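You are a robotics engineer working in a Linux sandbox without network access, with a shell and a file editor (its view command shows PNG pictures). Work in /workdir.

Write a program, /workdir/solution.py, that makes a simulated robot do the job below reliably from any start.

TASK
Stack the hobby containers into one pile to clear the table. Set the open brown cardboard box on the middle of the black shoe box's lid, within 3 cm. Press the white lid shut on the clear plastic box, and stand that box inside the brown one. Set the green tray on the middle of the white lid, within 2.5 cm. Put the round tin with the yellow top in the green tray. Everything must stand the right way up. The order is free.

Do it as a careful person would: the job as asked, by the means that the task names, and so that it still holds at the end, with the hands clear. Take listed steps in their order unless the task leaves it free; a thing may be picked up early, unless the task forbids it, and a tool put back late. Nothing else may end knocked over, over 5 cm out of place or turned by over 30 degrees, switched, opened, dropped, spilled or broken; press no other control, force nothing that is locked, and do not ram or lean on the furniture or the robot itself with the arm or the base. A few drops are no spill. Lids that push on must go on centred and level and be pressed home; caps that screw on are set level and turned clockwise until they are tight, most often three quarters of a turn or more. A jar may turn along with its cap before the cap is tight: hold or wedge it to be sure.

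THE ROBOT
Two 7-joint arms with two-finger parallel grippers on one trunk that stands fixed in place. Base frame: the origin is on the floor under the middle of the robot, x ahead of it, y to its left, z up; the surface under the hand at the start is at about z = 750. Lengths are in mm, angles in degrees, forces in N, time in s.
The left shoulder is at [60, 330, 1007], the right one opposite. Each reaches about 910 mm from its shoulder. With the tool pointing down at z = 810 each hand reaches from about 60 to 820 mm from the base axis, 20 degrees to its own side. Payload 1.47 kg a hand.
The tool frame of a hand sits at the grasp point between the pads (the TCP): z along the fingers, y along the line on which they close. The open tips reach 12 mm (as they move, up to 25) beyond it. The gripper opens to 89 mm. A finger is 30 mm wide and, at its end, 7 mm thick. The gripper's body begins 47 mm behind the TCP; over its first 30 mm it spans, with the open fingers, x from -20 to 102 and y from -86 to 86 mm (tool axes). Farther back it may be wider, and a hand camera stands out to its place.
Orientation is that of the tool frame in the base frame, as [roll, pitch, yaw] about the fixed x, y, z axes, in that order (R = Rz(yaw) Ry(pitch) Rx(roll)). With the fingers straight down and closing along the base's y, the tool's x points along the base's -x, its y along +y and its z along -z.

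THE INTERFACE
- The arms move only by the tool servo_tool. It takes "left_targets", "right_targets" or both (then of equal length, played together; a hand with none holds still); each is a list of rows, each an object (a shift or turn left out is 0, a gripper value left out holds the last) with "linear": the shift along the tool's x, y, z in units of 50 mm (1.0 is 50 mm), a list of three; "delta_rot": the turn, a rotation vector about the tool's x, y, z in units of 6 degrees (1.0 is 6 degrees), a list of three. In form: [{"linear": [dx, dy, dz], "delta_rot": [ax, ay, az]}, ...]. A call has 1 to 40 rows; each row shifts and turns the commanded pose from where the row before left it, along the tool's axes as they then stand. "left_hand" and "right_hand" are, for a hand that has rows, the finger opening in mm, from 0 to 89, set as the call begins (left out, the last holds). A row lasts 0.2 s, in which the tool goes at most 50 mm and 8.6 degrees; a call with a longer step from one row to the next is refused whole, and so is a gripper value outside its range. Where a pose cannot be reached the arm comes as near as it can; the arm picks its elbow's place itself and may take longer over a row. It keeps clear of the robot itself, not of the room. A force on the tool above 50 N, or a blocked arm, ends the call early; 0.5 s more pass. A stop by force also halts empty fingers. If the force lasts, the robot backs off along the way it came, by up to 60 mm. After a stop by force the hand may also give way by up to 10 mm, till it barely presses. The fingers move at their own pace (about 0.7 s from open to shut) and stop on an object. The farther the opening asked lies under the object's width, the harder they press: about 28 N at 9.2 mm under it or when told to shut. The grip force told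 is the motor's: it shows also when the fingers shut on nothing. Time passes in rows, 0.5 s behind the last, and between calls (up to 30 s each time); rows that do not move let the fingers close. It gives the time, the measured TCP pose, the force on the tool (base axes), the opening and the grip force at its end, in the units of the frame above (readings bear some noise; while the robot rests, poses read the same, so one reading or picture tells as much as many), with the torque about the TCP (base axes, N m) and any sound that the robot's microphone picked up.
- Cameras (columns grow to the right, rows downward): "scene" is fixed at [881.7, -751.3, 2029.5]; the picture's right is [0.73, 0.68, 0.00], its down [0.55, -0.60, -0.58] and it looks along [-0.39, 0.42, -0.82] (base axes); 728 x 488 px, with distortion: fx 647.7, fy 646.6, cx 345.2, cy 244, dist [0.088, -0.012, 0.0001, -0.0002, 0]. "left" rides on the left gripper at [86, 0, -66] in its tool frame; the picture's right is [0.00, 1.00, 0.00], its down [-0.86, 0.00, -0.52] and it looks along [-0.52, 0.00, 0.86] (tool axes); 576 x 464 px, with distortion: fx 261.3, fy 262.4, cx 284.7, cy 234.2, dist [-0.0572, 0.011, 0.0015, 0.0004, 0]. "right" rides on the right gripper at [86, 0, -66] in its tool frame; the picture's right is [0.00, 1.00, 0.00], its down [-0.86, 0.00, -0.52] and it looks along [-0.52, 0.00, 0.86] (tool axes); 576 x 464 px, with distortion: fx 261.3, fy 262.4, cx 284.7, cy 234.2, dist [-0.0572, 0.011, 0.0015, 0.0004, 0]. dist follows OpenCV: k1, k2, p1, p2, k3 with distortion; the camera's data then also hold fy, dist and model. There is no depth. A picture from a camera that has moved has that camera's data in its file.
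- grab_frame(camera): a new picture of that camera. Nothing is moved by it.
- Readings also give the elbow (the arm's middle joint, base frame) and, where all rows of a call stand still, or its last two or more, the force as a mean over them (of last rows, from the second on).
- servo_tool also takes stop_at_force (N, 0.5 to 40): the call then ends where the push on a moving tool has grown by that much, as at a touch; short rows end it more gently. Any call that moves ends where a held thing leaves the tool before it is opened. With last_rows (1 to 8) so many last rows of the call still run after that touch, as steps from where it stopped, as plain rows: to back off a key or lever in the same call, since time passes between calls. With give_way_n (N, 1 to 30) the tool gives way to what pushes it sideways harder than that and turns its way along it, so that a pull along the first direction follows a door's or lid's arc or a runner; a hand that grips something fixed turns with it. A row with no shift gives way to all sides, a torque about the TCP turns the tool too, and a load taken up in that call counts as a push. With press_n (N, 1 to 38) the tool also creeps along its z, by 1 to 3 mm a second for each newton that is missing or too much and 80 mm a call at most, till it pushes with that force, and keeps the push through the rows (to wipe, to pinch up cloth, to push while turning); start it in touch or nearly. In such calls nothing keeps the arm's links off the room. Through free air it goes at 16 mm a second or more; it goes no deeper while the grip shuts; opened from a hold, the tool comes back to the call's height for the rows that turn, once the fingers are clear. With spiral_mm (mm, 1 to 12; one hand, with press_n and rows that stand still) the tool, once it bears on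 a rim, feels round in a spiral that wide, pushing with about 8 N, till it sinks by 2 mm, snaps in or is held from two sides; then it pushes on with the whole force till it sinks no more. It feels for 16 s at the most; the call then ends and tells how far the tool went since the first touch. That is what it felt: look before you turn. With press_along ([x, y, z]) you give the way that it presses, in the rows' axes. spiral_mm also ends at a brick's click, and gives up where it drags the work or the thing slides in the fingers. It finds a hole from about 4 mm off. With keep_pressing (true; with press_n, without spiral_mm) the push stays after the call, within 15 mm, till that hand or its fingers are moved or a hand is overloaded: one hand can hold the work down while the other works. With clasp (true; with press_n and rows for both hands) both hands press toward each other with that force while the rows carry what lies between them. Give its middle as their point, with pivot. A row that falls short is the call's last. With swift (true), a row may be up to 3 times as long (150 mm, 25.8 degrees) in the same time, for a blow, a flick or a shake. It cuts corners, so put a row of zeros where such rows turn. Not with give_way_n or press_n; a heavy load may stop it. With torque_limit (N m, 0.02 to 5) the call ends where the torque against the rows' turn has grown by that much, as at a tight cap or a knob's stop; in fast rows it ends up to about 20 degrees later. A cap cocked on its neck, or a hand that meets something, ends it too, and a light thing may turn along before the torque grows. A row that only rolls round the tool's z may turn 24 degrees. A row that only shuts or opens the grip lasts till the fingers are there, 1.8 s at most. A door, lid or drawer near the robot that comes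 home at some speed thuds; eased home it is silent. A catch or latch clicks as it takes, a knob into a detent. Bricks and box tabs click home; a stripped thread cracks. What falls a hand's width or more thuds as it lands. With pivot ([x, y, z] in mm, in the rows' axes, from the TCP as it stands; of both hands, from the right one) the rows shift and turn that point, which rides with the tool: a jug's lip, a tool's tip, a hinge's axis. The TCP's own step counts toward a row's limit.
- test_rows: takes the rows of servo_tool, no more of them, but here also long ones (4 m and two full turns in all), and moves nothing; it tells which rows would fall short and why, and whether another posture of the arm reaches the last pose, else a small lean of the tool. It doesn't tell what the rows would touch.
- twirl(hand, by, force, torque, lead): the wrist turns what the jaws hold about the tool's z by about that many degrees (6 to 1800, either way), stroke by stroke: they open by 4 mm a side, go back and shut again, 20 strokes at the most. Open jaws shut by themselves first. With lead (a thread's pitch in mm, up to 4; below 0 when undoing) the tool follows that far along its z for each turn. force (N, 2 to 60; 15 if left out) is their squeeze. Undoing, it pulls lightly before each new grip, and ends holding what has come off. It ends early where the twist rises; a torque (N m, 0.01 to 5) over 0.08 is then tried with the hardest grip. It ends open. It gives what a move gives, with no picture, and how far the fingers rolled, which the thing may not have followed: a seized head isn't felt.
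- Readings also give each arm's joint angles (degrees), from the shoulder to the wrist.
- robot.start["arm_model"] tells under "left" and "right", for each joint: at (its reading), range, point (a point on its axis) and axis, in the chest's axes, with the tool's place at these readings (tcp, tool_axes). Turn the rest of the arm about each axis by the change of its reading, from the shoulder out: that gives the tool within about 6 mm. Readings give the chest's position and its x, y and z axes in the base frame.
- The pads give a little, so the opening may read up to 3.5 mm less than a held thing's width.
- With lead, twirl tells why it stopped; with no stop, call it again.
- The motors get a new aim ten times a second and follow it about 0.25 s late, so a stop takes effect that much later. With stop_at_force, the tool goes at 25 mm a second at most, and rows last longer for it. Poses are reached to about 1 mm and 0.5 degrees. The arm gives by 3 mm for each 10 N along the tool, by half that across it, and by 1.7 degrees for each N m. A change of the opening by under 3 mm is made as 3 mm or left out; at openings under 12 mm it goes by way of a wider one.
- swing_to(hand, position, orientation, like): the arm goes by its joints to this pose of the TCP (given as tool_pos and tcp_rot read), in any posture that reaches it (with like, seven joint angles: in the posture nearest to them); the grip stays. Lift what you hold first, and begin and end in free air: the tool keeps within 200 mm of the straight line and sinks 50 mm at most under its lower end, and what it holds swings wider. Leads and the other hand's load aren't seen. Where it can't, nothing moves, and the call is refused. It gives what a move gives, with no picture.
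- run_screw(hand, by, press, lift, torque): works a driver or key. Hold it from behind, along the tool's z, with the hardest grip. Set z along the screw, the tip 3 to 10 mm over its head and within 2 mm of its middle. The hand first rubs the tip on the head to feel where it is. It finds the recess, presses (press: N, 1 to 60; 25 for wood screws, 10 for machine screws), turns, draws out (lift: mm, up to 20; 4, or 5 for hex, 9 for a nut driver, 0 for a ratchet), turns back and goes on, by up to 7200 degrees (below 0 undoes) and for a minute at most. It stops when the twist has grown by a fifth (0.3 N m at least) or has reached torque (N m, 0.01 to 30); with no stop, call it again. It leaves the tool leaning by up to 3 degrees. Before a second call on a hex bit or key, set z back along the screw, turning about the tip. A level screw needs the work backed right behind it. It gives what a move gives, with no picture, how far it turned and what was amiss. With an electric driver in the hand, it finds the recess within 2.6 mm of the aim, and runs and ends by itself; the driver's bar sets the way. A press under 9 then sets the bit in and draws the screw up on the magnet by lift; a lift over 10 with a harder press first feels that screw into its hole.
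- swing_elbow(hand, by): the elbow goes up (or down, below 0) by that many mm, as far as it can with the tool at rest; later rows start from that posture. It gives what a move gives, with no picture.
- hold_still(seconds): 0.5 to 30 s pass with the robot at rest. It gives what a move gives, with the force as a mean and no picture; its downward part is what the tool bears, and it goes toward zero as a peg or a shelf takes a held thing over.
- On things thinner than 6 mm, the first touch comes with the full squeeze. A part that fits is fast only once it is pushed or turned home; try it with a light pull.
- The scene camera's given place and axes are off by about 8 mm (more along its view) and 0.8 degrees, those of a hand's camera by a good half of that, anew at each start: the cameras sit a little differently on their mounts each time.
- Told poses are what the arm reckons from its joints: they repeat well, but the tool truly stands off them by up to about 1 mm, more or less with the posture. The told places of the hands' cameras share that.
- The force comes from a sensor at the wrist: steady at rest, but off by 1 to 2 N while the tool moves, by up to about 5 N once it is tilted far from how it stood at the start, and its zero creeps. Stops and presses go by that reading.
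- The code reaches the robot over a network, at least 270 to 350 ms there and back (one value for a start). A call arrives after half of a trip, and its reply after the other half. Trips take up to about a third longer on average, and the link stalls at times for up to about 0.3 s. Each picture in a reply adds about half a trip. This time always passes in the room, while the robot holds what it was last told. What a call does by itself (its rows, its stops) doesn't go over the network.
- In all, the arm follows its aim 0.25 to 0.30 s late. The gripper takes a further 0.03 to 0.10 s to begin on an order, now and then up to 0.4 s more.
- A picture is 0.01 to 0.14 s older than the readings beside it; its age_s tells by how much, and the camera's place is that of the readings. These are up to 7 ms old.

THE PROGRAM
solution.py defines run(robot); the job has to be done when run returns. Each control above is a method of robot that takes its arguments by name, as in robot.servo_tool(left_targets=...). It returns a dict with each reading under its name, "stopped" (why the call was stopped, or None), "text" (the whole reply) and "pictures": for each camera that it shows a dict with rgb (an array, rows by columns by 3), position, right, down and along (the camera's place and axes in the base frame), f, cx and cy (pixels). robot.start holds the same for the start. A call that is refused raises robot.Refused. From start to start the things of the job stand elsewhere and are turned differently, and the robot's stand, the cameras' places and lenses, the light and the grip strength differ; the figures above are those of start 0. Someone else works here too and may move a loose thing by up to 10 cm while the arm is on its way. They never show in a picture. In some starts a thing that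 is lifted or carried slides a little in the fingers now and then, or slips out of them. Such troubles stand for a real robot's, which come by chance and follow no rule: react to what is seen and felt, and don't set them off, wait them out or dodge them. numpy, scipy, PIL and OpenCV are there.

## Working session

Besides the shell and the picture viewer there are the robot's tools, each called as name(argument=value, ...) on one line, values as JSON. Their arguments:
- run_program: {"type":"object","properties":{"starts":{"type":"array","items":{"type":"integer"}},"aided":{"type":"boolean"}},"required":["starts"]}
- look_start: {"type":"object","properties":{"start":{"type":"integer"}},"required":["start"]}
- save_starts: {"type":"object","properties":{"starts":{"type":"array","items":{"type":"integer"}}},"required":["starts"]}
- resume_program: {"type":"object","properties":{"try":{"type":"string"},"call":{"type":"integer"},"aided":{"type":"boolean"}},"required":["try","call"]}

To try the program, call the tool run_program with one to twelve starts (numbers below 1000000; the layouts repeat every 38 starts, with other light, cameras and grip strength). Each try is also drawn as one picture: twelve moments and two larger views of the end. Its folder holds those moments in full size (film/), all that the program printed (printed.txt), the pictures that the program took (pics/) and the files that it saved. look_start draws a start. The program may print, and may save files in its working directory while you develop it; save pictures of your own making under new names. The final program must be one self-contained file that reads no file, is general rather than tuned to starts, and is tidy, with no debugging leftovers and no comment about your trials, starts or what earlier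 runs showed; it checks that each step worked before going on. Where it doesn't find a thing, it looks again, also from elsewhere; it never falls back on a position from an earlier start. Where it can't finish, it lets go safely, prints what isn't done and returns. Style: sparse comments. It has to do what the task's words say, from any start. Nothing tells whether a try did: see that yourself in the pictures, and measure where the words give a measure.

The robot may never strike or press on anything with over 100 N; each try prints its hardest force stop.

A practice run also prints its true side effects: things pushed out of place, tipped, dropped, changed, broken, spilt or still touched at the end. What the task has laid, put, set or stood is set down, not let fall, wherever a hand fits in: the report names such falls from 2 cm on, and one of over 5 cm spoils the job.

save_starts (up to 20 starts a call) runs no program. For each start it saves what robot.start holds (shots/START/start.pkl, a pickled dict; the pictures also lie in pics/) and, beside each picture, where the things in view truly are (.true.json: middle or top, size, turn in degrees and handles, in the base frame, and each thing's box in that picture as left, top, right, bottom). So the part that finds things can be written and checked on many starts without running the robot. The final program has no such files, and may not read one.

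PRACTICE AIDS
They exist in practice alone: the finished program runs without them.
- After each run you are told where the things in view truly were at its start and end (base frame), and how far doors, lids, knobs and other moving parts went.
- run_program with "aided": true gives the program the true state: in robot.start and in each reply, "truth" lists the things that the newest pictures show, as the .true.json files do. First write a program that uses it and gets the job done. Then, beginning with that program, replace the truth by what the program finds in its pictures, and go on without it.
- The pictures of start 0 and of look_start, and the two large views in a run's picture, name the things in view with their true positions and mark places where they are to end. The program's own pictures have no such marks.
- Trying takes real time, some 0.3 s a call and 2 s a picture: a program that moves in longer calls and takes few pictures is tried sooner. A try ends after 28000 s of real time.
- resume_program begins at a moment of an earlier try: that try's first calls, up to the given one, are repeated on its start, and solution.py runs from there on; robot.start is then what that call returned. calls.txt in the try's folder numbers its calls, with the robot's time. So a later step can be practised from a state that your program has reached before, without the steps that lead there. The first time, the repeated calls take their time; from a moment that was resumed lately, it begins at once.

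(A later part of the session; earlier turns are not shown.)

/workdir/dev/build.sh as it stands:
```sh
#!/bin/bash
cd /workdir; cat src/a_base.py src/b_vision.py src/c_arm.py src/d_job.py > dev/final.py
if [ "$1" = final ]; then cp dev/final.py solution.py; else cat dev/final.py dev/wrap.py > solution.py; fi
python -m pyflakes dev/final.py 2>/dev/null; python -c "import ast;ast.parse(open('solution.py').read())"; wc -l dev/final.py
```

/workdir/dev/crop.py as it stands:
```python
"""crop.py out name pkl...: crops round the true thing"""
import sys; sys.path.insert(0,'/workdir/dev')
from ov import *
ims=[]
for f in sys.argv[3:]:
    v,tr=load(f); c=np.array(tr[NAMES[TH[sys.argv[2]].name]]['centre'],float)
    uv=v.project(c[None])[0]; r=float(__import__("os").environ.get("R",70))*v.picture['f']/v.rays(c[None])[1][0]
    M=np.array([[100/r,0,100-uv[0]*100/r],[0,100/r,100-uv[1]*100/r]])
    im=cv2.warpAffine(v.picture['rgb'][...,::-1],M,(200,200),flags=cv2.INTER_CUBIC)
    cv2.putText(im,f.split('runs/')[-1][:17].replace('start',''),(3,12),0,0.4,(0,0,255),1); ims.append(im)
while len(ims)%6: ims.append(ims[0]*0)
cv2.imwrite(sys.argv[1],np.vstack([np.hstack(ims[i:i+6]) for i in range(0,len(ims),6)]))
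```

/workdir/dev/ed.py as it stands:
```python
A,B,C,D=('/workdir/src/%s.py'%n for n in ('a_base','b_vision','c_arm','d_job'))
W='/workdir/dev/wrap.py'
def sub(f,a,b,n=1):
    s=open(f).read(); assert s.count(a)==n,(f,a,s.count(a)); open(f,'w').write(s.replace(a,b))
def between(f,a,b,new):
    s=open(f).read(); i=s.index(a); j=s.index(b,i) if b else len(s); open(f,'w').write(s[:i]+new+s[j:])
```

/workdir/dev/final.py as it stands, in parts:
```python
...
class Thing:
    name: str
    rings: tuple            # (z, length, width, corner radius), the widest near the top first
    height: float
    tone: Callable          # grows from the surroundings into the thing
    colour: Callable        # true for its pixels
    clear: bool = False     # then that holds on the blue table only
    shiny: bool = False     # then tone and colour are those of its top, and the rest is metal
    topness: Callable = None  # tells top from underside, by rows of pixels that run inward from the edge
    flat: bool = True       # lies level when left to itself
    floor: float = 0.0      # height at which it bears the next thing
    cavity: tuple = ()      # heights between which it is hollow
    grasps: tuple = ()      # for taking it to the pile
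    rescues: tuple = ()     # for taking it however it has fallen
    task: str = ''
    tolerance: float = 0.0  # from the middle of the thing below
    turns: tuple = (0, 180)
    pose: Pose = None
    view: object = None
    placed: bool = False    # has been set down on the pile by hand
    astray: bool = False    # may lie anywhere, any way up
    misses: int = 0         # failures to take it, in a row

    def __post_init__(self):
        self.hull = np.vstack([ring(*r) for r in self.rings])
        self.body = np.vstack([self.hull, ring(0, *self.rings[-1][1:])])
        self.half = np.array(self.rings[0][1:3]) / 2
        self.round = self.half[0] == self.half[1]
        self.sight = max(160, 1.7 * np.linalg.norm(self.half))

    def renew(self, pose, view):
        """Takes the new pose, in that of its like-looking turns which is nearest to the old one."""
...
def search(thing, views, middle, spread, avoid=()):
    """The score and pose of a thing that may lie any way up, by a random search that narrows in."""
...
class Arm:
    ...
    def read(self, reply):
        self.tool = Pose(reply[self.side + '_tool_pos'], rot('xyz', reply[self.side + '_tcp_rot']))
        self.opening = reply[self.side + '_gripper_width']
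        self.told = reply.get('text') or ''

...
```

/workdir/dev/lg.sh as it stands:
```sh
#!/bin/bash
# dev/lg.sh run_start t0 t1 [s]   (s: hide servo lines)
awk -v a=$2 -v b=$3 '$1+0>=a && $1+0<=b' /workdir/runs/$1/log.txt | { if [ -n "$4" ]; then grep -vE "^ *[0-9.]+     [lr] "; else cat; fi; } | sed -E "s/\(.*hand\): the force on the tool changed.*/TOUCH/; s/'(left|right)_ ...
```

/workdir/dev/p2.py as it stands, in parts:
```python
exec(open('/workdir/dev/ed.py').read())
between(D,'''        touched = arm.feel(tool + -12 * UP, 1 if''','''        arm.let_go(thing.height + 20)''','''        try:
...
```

run_program(starts=[224,225,226,227,228,229,230,231,232,233,234,235], aided=true)

```text
start 224: the program ran to its end; ended at 829 s after 379 calls; force stops 0; side effects: none; picture: runs/075_start224/film.png
truly, at the start (base frame, mm): kit box middle [418.0, 510.0, 768.0], turned 174.0 degrees; box lid middle [440.0, 50.0, 852.0], turned 0.0 degrees; lidded parts box middle [460.0, -525.0, 780.0], turned -125.0 degrees; kit box top [418.0, 510.0, 751.0], turned 174.0 degrees; parts tray middle [734.0, -185.0, 758.0], turned 0.0 degrees; lid middle [510.0, -180.0, 763.0], turned -90.0 degrees; tin of beeswax middle [554.0, 319.0, 762.0], turned -142.0 degrees; parts tray top [734.0, -185.0, 751.0], turned 0.0 degrees; shoe box middle [440.0, 50.0, 808.0], turned 0.0 degrees; front bumper middle [643.0, 27.0, 751.0], turned -12.0 degrees; rear bumper middle [667.0, 60.0, 751.0], turned -49.0 degrees; side panel middle [735.0, 140.0, 807.0], turned 18.0 degrees; hub disc middle [686.0, 83.0, 751.0], turned -25.0 degrees; hub disc middle [694.0, 22.0, 751.0], turned -132.0 degrees; axle bar middle [683.0, -20.0, 751.0], turned -80.0 degrees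; dashboard middle [716.0, 91.0, 751.0], turned -109.0 degrees
truly, at the end (base frame, mm): kit box middle [440.0, 52.0, 888.0], turned 90.0 degrees; box lid middle [440.0, 50.0, 852.0], turned 0.0 degrees; lidded parts box middle [438.0, 61.0, 902.0], turned 0.0 degrees; parts tray middle [439.0, 61.0, 948.0], turned 0.0 degrees; lid middle [438.0, 61.0, 931.0], turned 0.0 degrees; tin of beeswax middle [440.0, 58.0, 954.0], turned 129.0 degrees; parts tray top [439.0, 61.0, 941.0], turned 0.0 degrees
Trying again: the white lid slipped out.
Trying again: the white lid slipped out.
Trying again: the white lid slipped out.
Trying again: the green tray slipped out.
Trying again: the green tray has been moved.
The pile is complete.

start 225: the program ran to its end; ended at 340 s after 166 calls; force stops 0; side effects: none; picture: runs/075_start225/film.png
truly, at the start (base frame, mm): kit box middle [413.0, 462.0, 768.0], turned -93.0 degrees; box lid middle [490.0, 100.0, 852.0], turned 0.0 degrees; lidded parts box middle [529.0, -513.0, 780.0], turned -61.0 degrees; kit box top [413.0, 462.0, 751.0], turned -93.0 degrees; parts tray middle [792.0, -98.0, 758.0], turned 0.0 degrees; lid middle [560.0, -130.0, 763.0], turned -90.0 degrees; tin of beeswax middle [709.0, 308.0, 762.0], turned 5.0 degrees; parts tray top [792.0, -98.0, 751.0], turned 0.0 degrees; shoe box middle [490.0, 100.0, 808.0], turned 0.0 degrees
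truly, at the end (base frame, mm): kit box middle [489.0, 100.0, 888.0], turned 180.0 degrees; box lid middle [490.0, 100.0, 852.0], turned 0.0 degrees; lidded parts box middle [487.0, 107.0, 902.0], turned 0.0 degrees; parts tray middle [487.0, 107.0, 948.0], turned 0.0 degrees; lid middle [487.0, 107.0, 931.0], turned 0.0 degrees; tin of beeswax middle [487.0, 105.0, 954.0], turned -39.0 degrees; parts tray top [487.0, 107.0, 941.0], turned 0.0 degrees
truly, parts that move: kitchen scale tare button slides from 0 (shut) to 2 (open) mm: -0 at the start, -0 to -0 on the way, -0 at the end
The pile is complete.

start 226: the program ran to its end; ended at 333 s after 161 calls; force stops 0; side effects: none; picture: runs/075_start226/film.png
truly, at the start (base frame, mm): kit box middle [386.0, 539.0, 768.0], turned 1.0 degrees; box lid middle [440.0, 100.0, 852.0], turned 0.0 degrees; lidded parts box middle [418.0, -469.0, 780.0], turned -114.0 degrees; kit box top [386.0, 539.0, 751.0], turned 1.0 degrees; parts tray middle [751.0, -126.0, 758.0], turned 0.0 degrees; lid middle [510.0, -130.0, 763.0], turned -90.0 degrees; tin of beeswax middle [556.0, 308.0, 762.0], turned -150.0 degrees; parts tray top [751.0, -126.0, 751.0], turned 0.0 degrees; shoe box middle [440.0, 100.0, 808.0], turned 0.0 degrees; plywood sheet middle [725.0, -285.0, 751.0], turned -8.0 degrees
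truly, at the end (base frame, mm): kit box middle [439.0, 101.0, 888.0], turned -90.0 degrees; box lid middle [440.0, 100.0, 852.0], turned 0.0 degrees; lidded parts box middle [437.0, 92.0, 902.0], turned 1.0 degrees; parts tray middle [437.0, 92.0, 948.0], turned 1.0 degrees; lid middle [437.0, 92.0, 931.0], turned 1.0 degrees; tin of beeswax middle [435.0, 92.0, 954.0], turned 121.0 degrees; parts tray top [437.0, 92.0, 941.0], turned 1.0 degrees
The pile is complete.

start 227: the program ran to its end; ended at 1106 s after 494 calls; force stops 0; side effects: none; picture: runs/075_start227/film.png
truly, at the start (base frame, mm): kit box middle [358.0, 437.0, 768.0], turned 161.0 degrees; box lid middle [390.0, 50.0, 852.0], turned 0.0 degrees; lidded parts box middle [342.0, -382.0, 780.0], turned -140.0 degrees; kit box top [358.0, 437.0, 751.0], turned 161.0 degrees; parts tray middle [818.0, -184.0, 758.0], turned 0.0 degrees; lid middle [460.0, -180.0, 763.0], turned -90.0 degrees; tin of beeswax middle [590.0, 256.0, 762.0], turned 97.0 degrees; parts tray top [818.0, -184.0, 751.0], turned 0.0 degrees; shoe box middle [390.0, 50.0, 808.0], turned 0.0 degrees; side panel middle [685.0, 140.0, 807.0], turned 18.0 degrees; front bumper middle [593.0, 27.0, 751.0], turned -12.0 degrees; rear bumper middle [617.0, 60.0, 751.0], turned -49.0 degrees; hub disc middle [636.0, 83.0, 751.0], turned -25.0 degrees; windscreen frame middle [685.0, 168.0, 789.0], turned 108.0 degrees; steering wheel middle [688.0, 154.0, 771.0], turned 108.0 degrees; dashboard middle [666.0, 91.0, 751.0], turned -109.0 degrees
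truly, at the end (base frame, mm): kit box middle [392.0, 52.0, 888.0], turned 90.0 degrees; box lid middle [390.0, 50.0, 852.0], turned 0.0 degrees; lidded parts box middle [396.0, 41.0, 902.0], turned 179.0 degrees; parts tray middle [397.0, 41.0, 948.0], turned -1.0 degrees; lid middle [396.0, 41.0, 931.0], turned 179.0 degrees; tin of beeswax middle [397.0, 40.0, 954.0], turned 51.0 degrees; parts tray top [397.0, 41.0, 941.0], turned -1.0 degrees; display base middle [605.0, -555.0, 756.0], turned -90.0 degrees
Trying again: the clear box has been moved.
Trying again: the white lid slipped out.
Trying again: the white lid slipped out.
Trying again: the white lid slipped out.
Trying again: the white lid slipped out.
Trying again: the white lid has not gone down on the rim.
Trying again: the white lid is not between the fingers.
Trying again: the green tray slipped out.
Trying again: the green tray slipped out.
The pile is complete.

start 228: the program ran to its end; ended at 336 s after 167 calls; force stops 0; side effects: none; picture: runs/075_start228/film.png
truly, at the start (base frame, mm): kit box middle [369.0, 424.0, 768.0], turned 103.0 degrees; box lid middle [390.0, 50.0, 852.0], turned 0.0 degrees; lidded parts box middle [393.0, -473.0, 780.0], turned -141.0 degrees; kit box top [369.0, 424.0, 751.0], turned 103.0 degrees; parts tray middle [649.0, -155.0, 758.0], turned 0.0 degrees; lid middle [460.0, -180.0, 763.0], turned -90.0 degrees; tin of beeswax middle [478.0, 223.0, 762.0], turned -74.0 degrees; parts tray top [649.0, -155.0, 751.0], turned 0.0 degrees; shoe box middle [390.0, 50.0, 808.0], turned 0.0 degrees; side panel middle [685.0, 140.0, 807.0], turned 18.0 degrees; front bumper middle [593.0, 27.0, 751.0], turned -12.0 degrees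; rear bumper middle [617.0, 60.0, 751.0], turned -49.0 degrees; hub disc middle [636.0, 83.0, 751.0], turned -25.0 degrees; windscreen frame middle [685.0, 168.0, 789.0], turned 108.0 degrees; steering wheel middle [688.0, 154.0, 771.0], turned 108.0 degrees; dashboard middle [666.0, 91.0, 751.0], turned -109.0 degrees
truly, at the end (base frame, mm): kit box middle [390.0, 50.0, 887.0], turned 0.0 degrees; box lid middle [390.0, 50.0, 851.0], turned 0.0 degrees; lidded parts box middle [396.0, 60.0, 902.0], turned 179.0 degrees; parts tray middle [395.0, 60.0, 947.0], turned -1.0 degrees; lid middle [396.0, 60.0, 931.0], turned -1.0 degrees; tin of beeswax middle [395.0, 58.0, 953.0], turned 135.0 degrees; parts tray top [395.0, 60.0, 940.0], turned -1.0 degrees; display base middle [605.0, -555.0, 756.0], turned -90.0 degrees
The pile is complete.

start 229: the program ran to its end; ended at 320 s after 159 calls; force stops 0; side effects: none; picture: runs/075_start229/film.png
truly, at the start (base frame, mm): kit box middle [398.0, 286.0, 768.0], turned -22.0 degrees; box lid middle [440.0, 0.0, 852.0], turned 0.0 degrees; lidded parts box middle [365.0, -487.0, 780.0], turned -37.0 degrees; kit box top [398.0, 286.0, 751.0], turned -22.0 degrees; parts tray middle [764.0, -228.0, 758.0], turned 0.0 degrees; lid middle [510.0, -230.0, 763.0], turned -90.0 degrees; tin of beeswax middle [593.0, 167.0, 762.0], turned 99.0 degrees; parts tray top [764.0, -228.0, 751.0], turned 0.0 degrees; shoe box middle [440.0, 0.0, 808.0], turned 0.0 degrees; front bumper middle [643.0, -23.0, 751.0], turned -12.0 degrees; plywood sheet middle [725.0, -385.0, 751.0], turned -8.0 degrees; rear bumper middle [667.0, 10.0, 751.0], turned -49.0 degrees; side panel middle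 [735.0, 90.0, 807.0], turned 18.0 degrees; hub disc middle [686.0, 33.0, 751.0], turned -25.0 degrees; spoked wheel middle [704.0, -132.0, 751.0], turned 6.0 degrees; hub disc middle [766.0, -355.0, 751.0], turned -8.0 degrees
truly, at the end (base frame, mm): kit box middle [442.0, 3.0, 887.0], turned -89.0 degrees; box lid middle [440.0, 0.0, 851.0], turned 0.0 degrees; lidded parts box middle [441.0, 8.0, 902.0], turned 0.0 degrees; parts tray middle [442.0, 8.0, 947.0], turned 1.0 degrees; lid middle [441.0, 8.0, 931.0], turned 1.0 degrees; tin of beeswax middle [442.0, 6.0, 953.0], turned 69.0 degrees; parts tray top [442.0, 8.0, 940.0], turned 1.0 degrees
The pile is complete.

start 230: the program ran to its end; ended at 578 s after 271 calls; force stops 0; side effects: none; picture: runs/075_start230/film.png
truly, at the start (base frame, mm): kit box middle [410.0, 462.0, 768.0], turned -9.0 degrees; box lid middle [440.0, 100.0, 852.0], turned 0.0 degrees; lidded parts box middle [475.0, -411.0, 780.0], turned 120.0 degrees; kit box top [410.0, 462.0, 751.0], turned -9.0 degrees; parts tray middle [744.0, -150.0, 758.0], turned 0.0 degrees; lid middle [510.0, -130.0, 763.0], turned -90.0 degrees; tin of beeswax middle [588.0, 288.0, 762.0], turned -167.0 degrees; parts tray top [744.0, -150.0, 751.0], turned 0.0 degrees; shoe box middle [440.0, 100.0, 808.0], turned 0.0 degrees; plywood sheet middle [725.0, -285.0, 751.0], turned -8.0 degrees; spoked wheel middle [704.0, -32.0, 751.0], turned 6.0 degrees; front bumper middle [643.0, 77.0, 751.0], turned -12.0 degrees
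truly, at the end (base frame, mm): kit box middle [439.0, 101.0, 888.0], turned -90.0 degrees; box lid middle [440.0, 100.0, 852.0], turned 0.0 degrees; lidded parts box middle [429.0, 90.0, 902.0], turned 179.0 degrees; parts tray middle [428.0, 91.0, 948.0], turned 0.0 degrees; lid middle [429.0, 90.0, 931.0], turned -1.0 degrees; tin of beeswax middle [427.0, 90.0, 954.0], turned 161.0 degrees; parts tray top [428.0, 91.0, 941.0], turned 0.0 degrees
Trying again: the clear box has been moved.
Trying again: the green tray slipped out.
Trying again: the round tin slipped out.
Trying again: the round tin slipped out.
The pile is complete.

start 231: the program ran to its end; ended at 358 s after 177 calls; force stops 0; side effects: none; picture: runs/075_start231/film.png
truly, at the start (base frame, mm): kit box middle [332.0, 478.0, 768.0], turned 73.0 degrees; box lid middle [390.0, 50.0, 852.0], turned 0.0 degrees; lidded parts box middle [424.0, -516.0, 780.0], turned -44.0 degrees; kit box top [332.0, 478.0, 751.0], turned 73.0 degrees; parts tray middle [654.0, -208.0, 758.0], turned 0.0 degrees; lid middle [460.0, -180.0, 763.0], turned -90.0 degrees; tin of beeswax middle [499.0, 236.0, 762.0], turned 71.0 degrees; parts tray top [654.0, -208.0, 751.0], turned 0.0 degrees; side panel middle [685.0, 140.0, 807.0], turned 18.0 degrees; plywood sheet middle [675.0, -335.0, 751.0], turned -8.0 degrees; windscreen frame middle [685.0, 168.0, 789.0], turned 108.0 degrees; shoe box middle [390.0, 50.0, 808.0], turned 0.0 degrees; front bumper middle [593.0, 27.0, 751.0], turned -12.0 degrees; rear bumper middle [617.0, 60.0, 751.0], turned -49.0 degrees; hub disc middle [636.0, 83.0, 751.0], turned -25.0 degrees; bulkhead middle [708.0, 148.0, 780.0], turned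 108.0 degrees
truly, at the end (base frame, mm): kit box middle [390.0, 52.0, 888.0], turned 0.0 degrees; box lid middle [390.0, 50.0, 852.0], turned 0.0 degrees; lidded parts box middle [399.0, 62.0, 902.0], turned 1.0 degrees; parts tray middle [399.0, 62.0, 948.0], turned 0.0 degrees; lid middle [399.0, 62.0, 931.0], turned 1.0 degrees; tin of beeswax middle [398.0, 61.0, 954.0], turned -65.0 degrees; parts tray top [399.0, 62.0, 941.0], turned 0.0 degrees; display base middle [605.0, -555.0, 756.0], turned -90.0 degrees
Trying again: the brown box has been moved.
The pile is complete.

start 232: the program ran to its end; ended at 565 s after 270 calls; force stops 0; side effects: none; picture: runs/075_start232/film.png
truly, at the start (base frame, mm): kit box middle [376.0, 388.0, 768.0], turned -138.0 degrees; box lid middle [440.0, 50.0, 852.0], turned 0.0 degrees; lidded parts box middle [408.0, -450.0, 780.0], turned 145.0 degrees; kit box top [376.0, 388.0, 751.0], turned -138.0 degrees; parts tray middle [869.0, -149.0, 758.0], turned 0.0 degrees; lid middle [510.0, -180.0, 763.0], turned -90.0 degrees; tin of beeswax middle [610.0, 250.0, 762.0], turned -90.0 degrees; parts tray top [869.0, -149.0, 751.0], turned 0.0 degrees; shoe box middle [440.0, 50.0, 808.0], turned 0.0 degrees; front bumper middle [643.0, 27.0, 751.0], turned -12.0 degrees; side panel middle [735.0, 140.0, 807.0], turned 18.0 degrees; rear bumper middle [667.0, 60.0, 751.0], turned -49.0 degrees; hub disc middle [686.0, 83.0, 751.0], turned -25.0 degrees; windscreen frame middle [735.0, 168.0, 789.0], turned 108.0 degrees; hub disc middle [694.0, 22.0, 751.0], turned -132.0 degrees; dashboard middle [716.0, 91.0, 751.0], turned -109.0 degrees
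truly, at the end (base frame, mm): kit box middle [441.0, 51.0, 888.0], turned -180.0 degrees; box lid middle [440.0, 50.0, 852.0], turned 0.0 degrees; lidded parts box middle [441.0, 43.0, 902.0], turned -177.0 degrees; parts tray middle [440.0, 44.0, 948.0], turned 3.0 degrees; lid middle [441.0, 43.0, 931.0], turned 3.0 degrees; tin of beeswax middle [440.0, 43.0, 954.0], turned -163.0 degrees; parts tray top [440.0, 44.0, 941.0], turned 3.0 degrees
Trying again: the brown box has been moved.
Trying again: the white lid slipped out.
Trying again: the round tin slipped out.
The pile is complete.

start 233: the program ran to its end; ended at 346 s after 170 calls; force stops 0; side effects: none; picture: runs/075_start233/film.png
truly, at the start (base frame, mm): kit box middle [363.0, 331.0, 768.0], turned -100.0 degrees; box lid middle [440.0, 50.0, 852.0], turned 0.0 degrees; lidded parts box middle [339.0, -341.0, 780.0], turned -36.0 degrees; kit box top [363.0, 331.0, 751.0], turned -100.0 degrees; parts tray middle [779.0, -184.0, 758.0], turned 0.0 degrees; lid middle [510.0, -180.0, 763.0], turned -90.0 degrees; tin of beeswax middle [568.0, 290.0, 762.0], turned 51.0 degrees; parts tray top [779.0, -184.0, 751.0], turned 0.0 degrees; shoe box middle [440.0, 50.0, 808.0], turned 0.0 degrees; front bumper middle [643.0, 27.0, 751.0], turned -12.0 degrees; rear bumper middle [667.0, 60.0, 751.0], turned -49.0 degrees
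truly, at the end (base frame, mm): kit box middle [440.0, 52.0, 888.0], turned -179.0 degrees; box lid middle [440.0, 50.0, 852.0], turned 0.0 degrees; lidded parts box middle [440.0, 64.0, 902.0], turned -1.0 degrees; parts tray middle [440.0, 64.0, 948.0], turned -1.0 degrees; lid middle [440.0, 64.0, 931.0], turned -1.0 degrees; tin of beeswax middle [439.0, 62.0, 954.0], turned -41.0 degrees; parts tray top [440.0, 64.0, 941.0], turned -1.0 degrees
Trying again: the green tray has been moved.
The pile is complete.

start 234: the program ran to its end; ended at 325 s after 159 calls; force stops 0; side effects: none; picture: runs/075_start234/film.png
truly, at the start (base frame, mm): kit box middle [351.0, 257.0, 768.0], turned 25.0 degrees; box lid middle [390.0, 0.0, 852.0], turned 0.0 degrees; lidded parts box middle [423.0, -504.0, 780.0], turned -26.0 degrees; kit box top [351.0, 257.0, 751.0], turned 25.0 degrees; parts tray middle [648.0, -220.0, 758.0], turned 0.0 degrees; lid middle [460.0, -230.0, 763.0], turned -90.0 degrees; tin of beeswax middle [548.0, 169.0, 762.0], turned 1.0 degrees; parts tray top [648.0, -220.0, 751.0], turned 0.0 degrees; shoe box middle [390.0, 0.0, 808.0], turned 0.0 degrees; side panel middle [685.0, 90.0, 807.0], turned 18.0 degrees; front bumper middle [593.0, -23.0, 751.0], turned -12.0 degrees; plywood sheet middle [675.0, -385.0, 751.0], turned -8.0 degrees; rear bumper middle [617.0, 10.0, 751.0], turned -49.0 degrees; hub disc middle [636.0, 33.0, 751.0], turned -25.0 degrees; hub disc middle [644.0, -28.0, 751.0], turned -132.0 degrees; hub disc middle [716.0, -355.0, 751.0], turned -8.0 degrees
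truly, at the end (base frame, mm): kit box middle [391.0, 1.0, 887.0], turned 90.0 degrees; box lid middle [390.0, 0.0, 851.0], turned 0.0 degrees; lidded parts box middle [389.0, 7.0, 902.0], turned 0.0 degrees; kit box top [391.0, 1.0, 871.0], turned 90.0 degrees; parts tray middle [390.0, 8.0, 947.0], turned 0.0 degrees; lid middle [389.0, 7.0, 931.0], turned 0.0 degrees; tin of beeswax middle [389.0, 8.0, 953.0], turned -28.0 degrees; parts tray top [390.0, 8.0, 940.0], turned 0.0 degrees
The pile is complete.

start 235: the program ran to its end; ended at 452 s after 221 calls; force stops 0; side effects: none; picture: runs/075_start235/film.png
truly, at the start (base frame, mm): kit box middle [361.0, 337.0, 768.0], turned -40.0 degrees; box lid middle [390.0, 0.0, 852.0], turned 0.0 degrees; lidded parts box middle [292.0, -388.0, 780.0], turned 70.0 degrees; kit box top [361.0, 337.0, 751.0], turned -40.0 degrees; parts tray middle [745.0, -255.0, 758.0], turned 0.0 degrees; lid middle [460.0, -230.0, 763.0], turned -90.0 degrees; tin of beeswax middle [560.0, 200.0, 762.0], turned -90.0 degrees; parts tray top [745.0, -255.0, 751.0], turned 0.0 degrees; shoe box middle [390.0, 0.0, 808.0], turned 0.0 degrees; side panel middle [685.0, 90.0, 807.0], turned 18.0 degrees; windscreen frame middle [685.0, 118.0, 789.0], turned 108.0 degrees; rear bumper middle [617.0, 10.0, 751.0], turned -49.0 degrees; hub disc middle [636.0, 33.0, 751.0], turned -25.0 degrees; steering wheel middle [688.0, 104.0, 771.0], turned 108.0 degrees; side panel middle [680.0, 106.0, 757.0], turned 18.0 degrees; wing mirror middle [666.0, 189.0, 751.0], turned 40.0 degrees
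truly, at the end (base frame, mm): kit box middle [392.0, 1.0, 888.0], turned 0.0 degrees; box lid middle [390.0, 0.0, 852.0], turned 0.0 degrees; lidded parts box middle [397.0, -2.0, 902.0], turned 1.0 degrees; kit box top [392.0, 1.0, 871.0], turned 0.0 degrees; parts tray middle [395.0, -2.0, 948.0], turned 2.0 degrees; lid middle [397.0, -2.0, 931.0], turned 1.0 degrees; tin of beeswax middle [395.0, -4.0, 954.0], turned -148.0 degrees; parts tray top [395.0, -2.0, 941.0], turned 2.0 degrees
Trying again: the white lid slipped out.
Trying again: the green tray slipped out.
The pile is complete.
```

```bash
cd /workdir && grep -E "SAY|SURVEY|NUDGE|LEVEL|OPTION|inspect white lid|put white" runs/075_start227/log.txt | cut -c1-150 | sed -n 1,70p
```

```text
 125.4 SAY Trying again: the clear box has been moved.
 193.5 SEE 32 inspect white lid 1.00 [459.7, -180.1, 754.5] y89.7 t3.4 ERR [0.6, -0.2, 0.0] -0.3 (true t3)
 214.4 SAY Trying again: the white lid slipped out.
 242.4 SURVEY white lid misses 0 [435.0, -169.5, 755.0] y-89.0 t3.6 ERR [-0.0, 0.1, 0.5] -0.0 (true t3)
 253.8 SEE 43 inspect white lid 1.00 [434.9, -169.7, 754.4] y-88.9 t3.5 ERR [0.2, 0.0, -0.1] 0.1 (true t3)
 272.3 SAY Trying again: the white lid slipped out.
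 301.2 SURVEY white lid misses 0 [435.4, -171.0, 755.0] y91.2 t3.8 ERR [-0.4, 0.5, 0.5] -0.8 (true t3)
 312.7 SEE 54 inspect white lid 1.00 [435.3, -171.2, 754.6] y91.2 t3.5 ERR [-0.3, 0.4, 0.1] -0.8 (true t3)
 337.4 SAY Trying again: the white lid slipped out.
 371.1 SURVEY white lid misses 0 [413.3, 64.0, 931.9] y156.2 t10.5 ERR [-0.1, -0.4, -0.7] 0.2 (true t10)
 382.8 SEE 64 inspect white lid 0.99 [413.7, 64.1, 932.2] y156.1 t8.8 ERR [0.2, -0.5, -0.4] 0.1 (true t10)
 407.4 SAY Trying again: the white lid slipped out.
 440.2 SURVEY white lid misses 0 [373.3, -185.7, 769.0] y173.9 t180.0 ERR [-19.2, -51.2, -42.5] -11.1 (true t177)
 461.6 OPTION right lean 56.0 [455.4, -208.2, 785.1] z 853.6 end lean 53.8 [356.0, -412.8, 803.6] CAN True
 524.6 SURVEY white lid misses 0 [426.5, -437.3, 754.5] y-5.8 t3.0 ERR [0.1, -0.8, -0.0] 0.2 (true t3)
 538.1 SEE 83 inspect white lid 0.99 [426.2, -437.3, 754.1] y-5.9 t2.8 ERR [0.3, -0.6, -0.4] 0.1 (true t3)
 562.4 TRACK 87 put white lid 0.91 [393.1, 130.2, 988.6] y-179.9 t0.9 ERR [-1.1, 0.7, 1.1] 0.1 (true t1)
 578.8 SEE 88 inspect white lid 0.81 [393.5, 45.2, 934.9] y0.1 t6.8 ERR [0.3, -8.2, 3.4] 0.1 (true t12)
 590.6 NUDGE (1, -1)
 593.2 SEE 89 inspect white lid 0.80 [393.7, 39.3, 935.7] y-0.1 t1.4 ERR [0.4, -8.5, 4.2] -0.1 (true t12)
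 600.1 LEVEL 12.5
 611.9 NUDGE (0, 1)
 614.2 SEE 90 inspect white lid 0.75 [412.8, 13.8, 895.9] y-0.7 t4.7 ERR [-7.5, 13.2, -34.6] -0.7 (true t12)
 617.0 SEE 91 inspect white lid 0.76 [408.3, 20.7, 907.0] y-0.4 t5.4 ERR [-2.6, 5.6, -23.5] -0.4 (true t12)
 617.0 SAY Trying again: the white lid has not gone down on the rim.
 648.5 SURVEY white lid misses 0 [405.7, 28.1, 937.8] y-0.2 t25.3 ERR [-0.2, 2.5, 6.5] -0.2 (true t12)
 670.6 OPTION left lean 25.3 [409.7, 50.5, 990.1] z 1065.1 end lean 0.0 [425.0, 337.5, 788.0] CAN True
 685.0 SAY Trying again: the white lid is not between the fingers.
 715.6 SURVEY white lid misses 1 [405.8, 27.9, 937.7] y-0.3 t25.6 ERR [-0.4, 2.7, 6.4] -0.3 (true t12)
 736.7 OPTION left lean 25.6 [406.8, -26.7, 954.0] z 1029.0 end lean 0.0 [425.0, 252.5, 788.0] CAN True
 795.0 SURVEY white lid misses 0 [426.8, 290.6, 754.9] y0.4 t3.2 ERR [-0.3, 0.5, 0.4] 0.4 (true t3)
 813.2 SEE 115 inspect white lid 0.99 [426.6, 290.6, 753.3] y0.4 t2.5 ERR [-0.2, 0.4, -1.2] 0.4 (true t3)
 836.0 TRACK 119 put white lid 0.91 [399.1, -35.1, 987.0] y179.2 t0.7 ERR [-1.2, 2.0, -0.5] 0.2 (true t1)
 855.3 SEE 120 inspect white lid 1.00 [399.9, 51.0, 932.2] y179.2 t7.5 ERR [-0.3, 0.9, 0.6] -0.8 (true t11)
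 867.5 NUDGE (1, -1)
 870.2 SEE 121 inspect white lid 0.89 [396.8, 39.3, 924.1] y178.1 t0.9 ERR [-0.9, 0.8, -0.4] -0.9 (true t0)
 877.3 LEVEL 4.1
 886.1 LEVEL 3.0
 890.0 FOLLOW 122 inspect white lid 0.90 [396.4, 39.7, 922.0] y178.2 t0.0 ERR [-0.4, 1.3, -0.5] -0.8 (true t0)
 916.4 SAY Trying again: the green tray slipped out.
 947.8 SURVEY green tray misses 0 [818.6, -184.2, 747.5] y-1.6 t1.5 ERR [-0.4, 1.0, -2.5] -0.6 (true t0)
 955.3 FOLLOW 134 inspect white lid 0.91 [396.4, 39.8, 922.0] y178.3 t0.0 ERR [-0.4, 1.2, -0.5] -0.7 (true t0)
 976.3 SAY Trying again: the green tray slipped out.
1007.0 SURVEY green tray misses 0 [817.0, -196.6, 747.8] y178.3 t1.1 ERR [0.0, 0.6, -2.2] -0.7 (true t0)
1014.5 FOLLOW 145 inspect white lid 0.91 [396.4, 39.9, 922.0] y178.3 t0.0 ERR [-0.4, 1.1, -0.5] -0.7 (true t0)
1041.5 FOLLOW 150 put white lid 0.00 NONE
1055.3 FOLLOW 151 inspect white lid 0.00 NONE
1102.3 SAY The pile is complete.
```

```bash
cd /workdir && grep -E "SAY|SURVEY|green tray" runs/075_start224/log.txt | cut -c1-150 | tail -22
```

```text
 678.1 SEE 94 confirm green tray 0.96 [734.9, -186.2, 750.0] y-0.0 t0.0 ERR [0.9, -1.2, -0.0] -0.0 (true t0)
 680.6 SEE 95 confirm green tray 0.92 [734.4, -185.6, 750.0] y-0.1 t0.0 ERR [0.4, -0.6, 0.0] -0.1 (true t0)
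 686.3 TRACK 96 take green tray 0.92 [734.9, -186.1, 750.4] y-0.0 t0.5 ERR [0.8, -1.2, 0.4] -0.0 (true t0)
 688.6 SAY Trying again: the green tray slipped out.
 704.2 SEARCH 97 green tray 0.89 [735.2, -186.5, 767.2] y-179.8 t176.7 ERR [1.2, -2.0, 1.3] 0.2 (true t0)
 718.0 SEARCH 100 green tray 0.93 [734.6, -185.1, 766.8] y179.7 t177.1 ERR [0.4, -0.4, 0.8] -0.3 (true t0)
 718.0 SURVEY green tray misses 0 [734.7, -185.6, 748.6] y179.9 t2.1 ERR [0.8, -0.3, -1.4] -0.1 (true t0)
 728.8 SEE 104 inspect green tray 1.00 [734.8, -185.5, 750.0] y-179.8 t0.0 ERR [0.8, -0.5, -0.0] 0.2 (true t0)
 728.8 PLAN green tray right [0.0, 43.5, 29.0] head 0.2 tilt 0.0
 732.6 SEE 105 confirm green tray 0.96 [734.9, -186.5, 750.0] y179.9 t0.0 ERR [0.9, -1.5, -0.0] -0.1 (true t0)
 735.2 SEE 106 confirm green tray 0.94 [823.2, -210.4, 750.0] y-0.1 t0.0 ERR [0.2, -0.4, 0.0] -0.1 (true t0)
 735.2 SAY Trying again: the green tray has been moved.
 745.9 SEE 108 inspect green tray 0.97 [822.8, -209.6, 750.0] y-180.0 t0.0 ERR [-0.2, 0.4, -0.0] 0.0 (true t0)
 745.9 PLAN green tray right [17.6, 43.5, 31.6] head 0.0 tilt 12.0
 749.4 SEE 109 confirm green tray 0.99 [823.2, -210.4, 750.0] y179.8 t0.0 ERR [0.2, -0.4, -0.0] -0.2 (true t0)
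 752.0 SEE 110 confirm green tray 0.93 [822.9, -209.7, 750.0] y179.9 t0.0 ERR [-0.1, 0.3, 0.0] -0.1 (true t0)
 757.9 TRACK 111 take green tray 0.96 [823.6, -210.2, 750.9] y179.3 t0.5 ERR [-0.4, -0.2, 0.9] 0.3 (true t0)
 767.2 TRACK 112 put green tray 0.96 [439.3, 59.2, 983.6] y-179.8 t0.4 ERR [0.3, -0.9, 1.6] 0.2 (true t1)
 779.9 SEE 113 inspect green tray 0.87 [440.9, 60.4, 939.0] y-179.9 t0.0 ERR [1.9, -0.6, -1.0] 0.1 (true t0)
 810.9 FOLLOW 119 put green tray 0.94 [439.4, 60.9, 939.0] y-179.6 t0.0 ERR [0.4, -0.1, -1.0] 0.4 (true t0)
 825.2 FOLLOW 120 inspect green tray 0.93 [439.4, 60.7, 939.0] y-180.0 t0.0 ERR [0.4, -0.3, -1.0] 0.0 (true t0)
 825.2 SAY The pile is complete.
```

```bash
cd /workdir && a=runs/075_start227; b=runs/072_start216; R=120 python dev/crop.py /tmp/c.png lid $a/s087* $a/s088* $a/s089* $a/s090* $a/s09[5-7]* $a/s120* $a/s121* $b/s075* $b/s076* $b/s084*; dev/lg.sh 075_start227 555 618
```

```text
 557.5 r 10 [421.4, -478.7, 1024.1] [179.7, -3.4, -6.2] F [0.0, -0.1, -0.4] w 12.0 
 562.4 r 20 [391.9, 88.1, 1024.6] [179.2, -0.6, 0.0] F [0.2, 0.0, -0.5] w 12.0 
 562.4 TRACK 87 put white lid 0.91 [393.1, 130.2, 988.6] y-179.9 t0.9 ERR [-1.1, 0.7, 1.1] 0.1 (true t1)
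 562.4 FOLLOW 87 put clear box 0.91 [390.7, 49.3, 871.5] y0.0 t0.0 ERR [-0.7, 0.7, 0.0] 0.0 (true t0)
 565.7 r 9 [393.1, 2.2, 1024.2] [-179.8, -0.6, -0.5] F [0.0, 0.2, -0.4] w 12.0 
 568.3 r 8 {'saf': 4} [393.0, 1.9, 988.5] [-179.9, -0.6, 0.0] F [-0.1, 0.3, 0.1] w 12.0 
 570.8 r 17 {'saf': 1} [392.7, 2.0, 977.3] [-179.9, -0.6, 0.0] F [0.1, -0.2, 0.1] w 12.0 row 8 TOUCH
 572.6 r 11 {'saf': 2} [393.1, 2.3, 972.8] [-179.7, -1.1, 0.0] F [-0.2, 0.0, 0.0] w 0.0 row 5 TOUCH
 574.5 r 3 {h: 20.0} [393.0, 2.5, 972.8] [-179.7, -1.1, 0.0] F [0.05, -0.11, -0.22] w 20.0 
 576.2 r 4 [392.3, 2.3, 1009.8] [-179.7, -1.1, 0.0] F [-0.1, -0.1, -0.1] w 20.0 
 576.2 LETGO
 578.8 r 8 [396.6, 48.3, 1116.2] [-179.7, 0.2, 48.3] F [0.3, -0.1, -0.1] w 20.0 
 578.8 SEE 88 inspect white lid 0.81 [393.5, 45.2, 934.9] y0.1 t6.8 ERR [0.3, -8.2, 3.4] 0.1 (true t12)
 582.6 r 8 {h: 0.0} [393.2, 117.7, 991.0] [179.6, -0.2, 0.1] F [-0.1, -0.1, 0.2] w 0.0 
 585.1 r 8 {'saf': 3} [393.1, 118.9, 952.1] [-179.9, -0.2, 0.1] F [0.3, 0.2, 0.0] w 0.0 
 588.5 r 12 {'saf': 8} [393.8, 94.7, 951.9] [-179.8, 0.3, 0.1] F [0.0, 0.4, -0.4] w 0.0 
 590.6 r 6 [393.4, 117.7, 991.9] [-179.9, -0.2, 0.1] F [0.3, -0.1, -0.4] w 0.0 
 590.6 NUDGE (1, -1)
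 593.2 r 8 [395.6, 49.5, 1119.6] [180.0, 0.1, 48.8] F [0.1, -0.1, -0.1] w 0.0 
 593.2 SEE 89 inspect white lid 0.80 [393.7, 39.3, 935.7] y-0.1 t1.4 ERR [0.4, -8.5, 4.2] -0.1 (true t12)
 596.5 r 6 {h: 0.0} [393.7, 38.7, 995.3] [-179.8, 0.1, 89.9] F [-0.2, 0.3, 0.3] w 0.0 
 598.1 r 3 [393.9, 39.3, 975.9] [179.8, 0.1, 89.8] F [-0.4, -0.5, 0.0] w 0.0 
 600.1 r 13 {'saf': 2} [394.6, 40.1, 969.4] [179.7, 0.1, 89.8] F [-0.1, -0.4, 0.8] w 0.0 row 6 TOUCH
 600.1 LEVEL 12.5
 601.6 r 3 [392.9, 38.8, 996.4] [-179.8, 0.1, 89.8] F [0.2, -0.4, -0.4] w 0.0 
 603.7 r 6 {h: 0.0} [284.4, 38.6, 991.9] [-179.9, -0.3, 90.2] F [-0.1, 0.2, 0.1] w 0.0 
 606.4 r 9 {'saf': 3} [285.3, 39.7, 952.5] [-179.8, 0.2, 89.7] F [0.2, -0.2, -0.1] w 0.0 
 609.7 r 12 {'saf': 8} [307.7, 40.0, 952.2] [179.7, -0.4, 90.1] F [-0.2, 0.2, 0.1] w 0.0 
 611.9 r 6 [284.6, 39.4, 992.4] [-179.8, 0.1, 89.7] F [0.1, -0.5, -0.2] w 0.0 
 611.9 NUDGE (0, 1)
 614.2 r 7 [395.2, 42.1, 1119.7] [179.8, -0.2, 48.1] F [-0.2, -0.1, 0.1] w 0.0 
 614.2 SEE 90 inspect white lid 0.75 [412.8, 13.8, 895.9] y-0.7 t4.7 ERR [-7.5, 13.2, -34.6] -0.7 (true t12)
 617.0 r 3 [415.7, 15.7, 1080.0] [-179.9, 0.3, 44.4] F [-0.1, 0.1, 0.0] w 0.0 
 617.0 SEE 91 inspect white lid 0.76 [408.3, 20.7, 907.0] y-0.4 t5.4 ERR [-2.6, 5.6, -23.5] -0.4 (true t12)
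 617.0 SAY Trying again: the white lid has not gone down on the rim.
```

View /tmp/c.png

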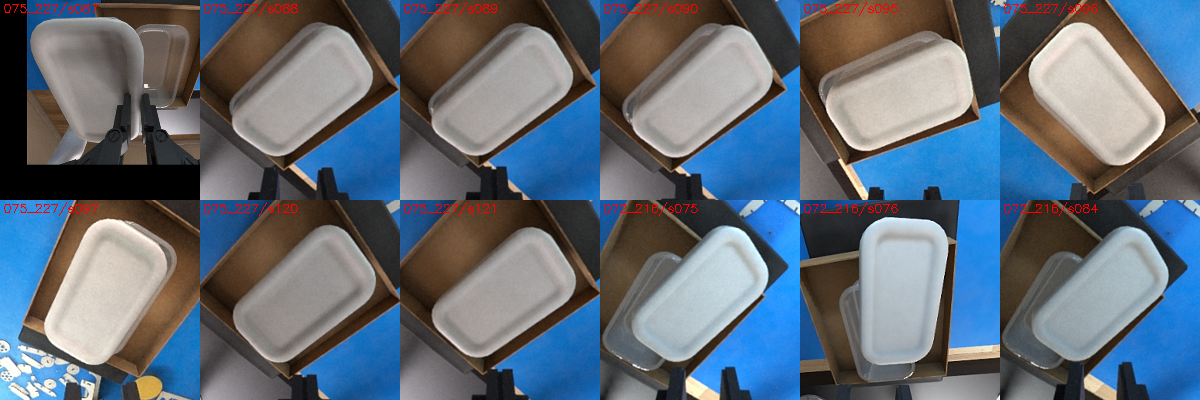

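```bash
cd /workdir && python - <<'EOF'
import glob,re
for f in sorted(glob.glob('runs/066_*/log.txt')+glob.glob('runs/07[2-5]_*/log.txt')):
    L=open(f).read().split('\n')
    for i,l in enumerate(L):
        if re.search(r'TRACK \d+ put white lid',l):
            out=[]; n=0; res=''
            for k in L[i+1:i+60]:
                m=re.search(r"stop_at_force': (\d)\} \[.*?, .*?, (.*?)\] .* F \[.*?, .*?, (.*?)\] w (\S+)",k)
                if m and not res and m[1] in '12': out.append('%s:z%s f%s w%s'%m.groups())
                m=re.search(r'SEE \d+ inspect white lid (\S+) .* t(\S+) ERR (.*?\]) .*true t(\d+)',k)
                if m and not res: res='%s t%s %s true %s'%m.groups()
                if 'NUDGE' in k: n+=1
                if 'LEVEL' in k and 'nud' not in res: res+=' nudges %d level %s'%(n,k.split()[-1]); break
            print(f[5:-8].replace('start',''),' | '.join(out),'||',res)
EOF
```

```text
066_200 1:z970.1 f0.8 w12.0 || 0.91 t6.9 [0.5, 2.5, 2.4] true 11 nudges 1 level 4.9
066_201 1:z969.8 f0.3 w11.8 || 0.91 t7.1 [0.3, 1.3, 1.7] true 11 nudges 1 level 4.6
066_202 1:z975.8 f0.3 w11.9 || 0.96 t6.8 [-1.1, 1.2, 0.7] true 8 nudges 1 level 4.5
066_203 1:z970.9 f0.4 w12.0 || 0.98 t7.5 [0.2, -0.4, 0.2] true 8 nudges 2 level 4.9
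066_204 1:z970.6 f0.5 w12.1 || 0.97 t7.0 [-0.5, -0.2, 0.3] true 8 nudges 1 level 4.1
066_205 1:z971.1 f0.4 w12.0 || 0.96 t8.4 [1.2, -0.5, 0.5] true 9 nudges 2 level 5.9
066_206 1:z971.1 f0.8 w12.0 || 1.00 t6.5 [0.9, -0.5, -1.0] true 9 nudges 1 level 4.0
066_207 1:z970.9 f0.5 w12.2 || 0.99 t6.9 [-0.0, -0.4, 0.3] true 9 nudges 1 level 4.2
066_208 1:z969.4 f0.2 w12.1 || 0.95 t5.8 [0.3, -0.2, 1.3] true 8 nudges 2 level 5.0
066_209 1:z970.8 f0.3 w12.0 || 0.95 t8.0 [0.7, 2.0, 1.7] true 11 nudges 2 level 4.6
066_210 1:z974.3 f0.6 w11.9 || 1.00 t8.2 [-1.5, 0.2, 0.8] true 11 nudges 1 level 4.0
066_211 1:z981.2 f-0.1 w0.0 | 2:z974.2 f1.2 w25.9 | 2:z960.0 f0.6 w25.9 | 2:z797.4 f-0.3 w12.0 || 
066_211 1:z972.5 f-0.3 w12.0 || 1.00 t8.4 [-0.0, 0.3, 0.5] true 11 nudges 1 level 4.5
072_212 1:z968.5 f0.6 w11.9 || 0.97 t7.8 [1.5, -0.0, 1.2] true 11 nudges 1 level 4.1
072_213 1:z969.7 f0.3 w12.0 || 0.95 t7.3 [-1.4, 1.9, 1.1] true 11 nudges 1 level 4.1
072_215 1:z975.8 f-0.3 w12.0 || 0.97 t7.0 [0.1, 0.7, 0.5] true 8 nudges 2 level 4.4
072_216 1:z980.3 f0.7 w12.0 || 0.95 t7.6 [-1.6, -1.1, 3.1] true 11 nudges 2 level 4.2
072_217 1:z972.1 f0.2 w12.0 || 0.97 t7.4 [0.6, 1.6, 0.3] true 8 nudges 1 level 4.7
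072_218 1:z969.9 f0.6 w12.0 || 0.97 t6.8 [1.0, 1.6, 0.7] true 8 nudges 1 level 4.8
072_219 1:z969.9 f0.3 w12.0 || 0.96 t6.8 [-0.4, 0.3, -0.1] true 8 nudges 1 level 5.1
072_220 1:z969.5 f0.3 w12.0 || 1.00 t7.3 [-0.6, 0.6, 0.1] true 7 nudges 1 level 5.4
072_221 1:z969.9 f0.4 w11.9 || 0.87 t5.8 [0.0, 1.8, 1.8] true 11 nudges 2 level 4.4
072_222 1:z969.5 f0.7 w11.8 || 1.00 t7.3 [0.9, 0.2, -0.5] true 8 nudges 1 level 4.6
072_223 1:z971.9 f0.8 w11.8 || 0.95 t7.0 [-0.9, 2.0, 1.2] true 8 nudges 1 level 4.4
073_214 1:z971.5 f0.6 w12.0 || 1.00 t7.8 [0.0, 0.2, 0.8] true 11 nudges 1 level 4.5
074_216 1:z971.2 f-0.3 w12.0 || 1.00 t8.8 [-0.6, -1.2, -0.4] true 11 nudges 1 level 4.4
075_224 1:z975.1 f0.9 w12.0 | 2:z972.3 f0.5 w12.0 || 0.91 t7.2 [1.4, 2.9, 2.0] true 11 nudges 1 level 5.0
075_225 1:z970.2 f0.0 w12.2 || 0.95 t6.8 [0.0, 0.2, 0.2] true 8 nudges 1 level 4.7
075_226 1:z971.6 f0.1 w12.0 || 1.00 t5.7 [-1.5, -1.4, -0.5] true 8 nudges 1 level 4.3
075_227 1:z977.3 f0.1 w12.0 | 2:z972.8 f0.0 w0.0 || 0.81 t6.8 [0.3, -8.2, 3.4] true 12 nudges 1 level 12.5
075_227 1:z970.8 f1.4 w12.0 || 1.00 t7.5 [-0.3, 0.9, 0.6] true 11 nudges 1 level 4.1
075_228 1:z969.6 f0.5 w12.0 || 0.88 t5.5 [0.4, 2.5, 0.5] true 11 nudges 2 level 4.8
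075_229 1:z967.4 f0.6 w12.2 || 1.00 t8.3 [-0.2, 0.5, -0.2] true 11 nudges 1 level 2.9
075_230 1:z971.5 f0.2 w12.2 || 1.00 t5.9 [1.6, -0.7, -0.7] true 8 nudges 2 level 4.7
075_231 1:z970.2 f0.6 w11.8 || 0.96 t7.3 [0.0, 0.3, -0.2] true 8 nudges 2 level 4.6
075_232 1:z972.9 f-0.1 w12.0 || 1.00 t5.8 [0.9, 1.0, -1.0] true 8 nudges 1 level 5.7
075_233 1:z970.8 f0.1 w12.1 || 1.00 t7.3 [1.3, -0.8, -1.2] true 7 nudges 1 level 5.5
075_234 1:z969.5 f0.4 w11.9 || 1.00 t6.7 [0.6, -0.8, 0.2] true 8 nudges 1 level 4.1
075_235 1:z974.2 f-0.4 w12.0 || 0.95 t6.7 [-1.8, 1.7, 0.7] true 8 nudges 1 level 4.6
```

```bash
cd /workdir && cat > /tmp/ed6.py <<'EOF'
exec(open('/workdir/dev/ed.py').read())
s=open(A).read()
a=s.index("    name: str\n"); b=s.index("    def __post_init__")
new='''    name: str
    rings: tuple                # (z, length, width, corner radius), the widest near the top first
    height: float
    tone: Callable              # grows from the surroundings into the thing
    colour: Callable            # true for its pixels
    clear: bool = False         # then that holds on the blue table only
    shiny: bool = False         # then tone and colour are those of its top, and the rest is metal
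    topness: Callable = None    # tells top from underside, by rows of pixels that run inward from the edge
    flat: bool = True           # lies level when left to itself
    floor: float = 0.0          # height at which it bears the next thing
    cavity: tuple = ()          # heights between which it is hollow
    grasps: tuple = ()          # for taking it to the pile
    rescues: tuple = ()         # for taking it however it has fallen
    task: str = ''
    tolerance: float = 0.0      # from the middle of the thing below
    turns: tuple = (0, 180)
    pose: Pose = None
    view: object = None
    placed: bool = False        # has been set down on the pile by hand
    astray: bool = False        # may lie anywhere, any way up
    misses: int = 0             # failures to take it, in a row

'''
open(A,'w').write(s[:a]+new+s[b:])
EOF
python /tmp/ed6.py && dev/build.sh && awk 'length>120' dev/final.py; rm -rf src_ctx9; cp -r src src_ctx9; df -h /workdir | tail -1
```

```text
1470 dev/final.py
/dev/vda        252G   16G   67G  19% /
```

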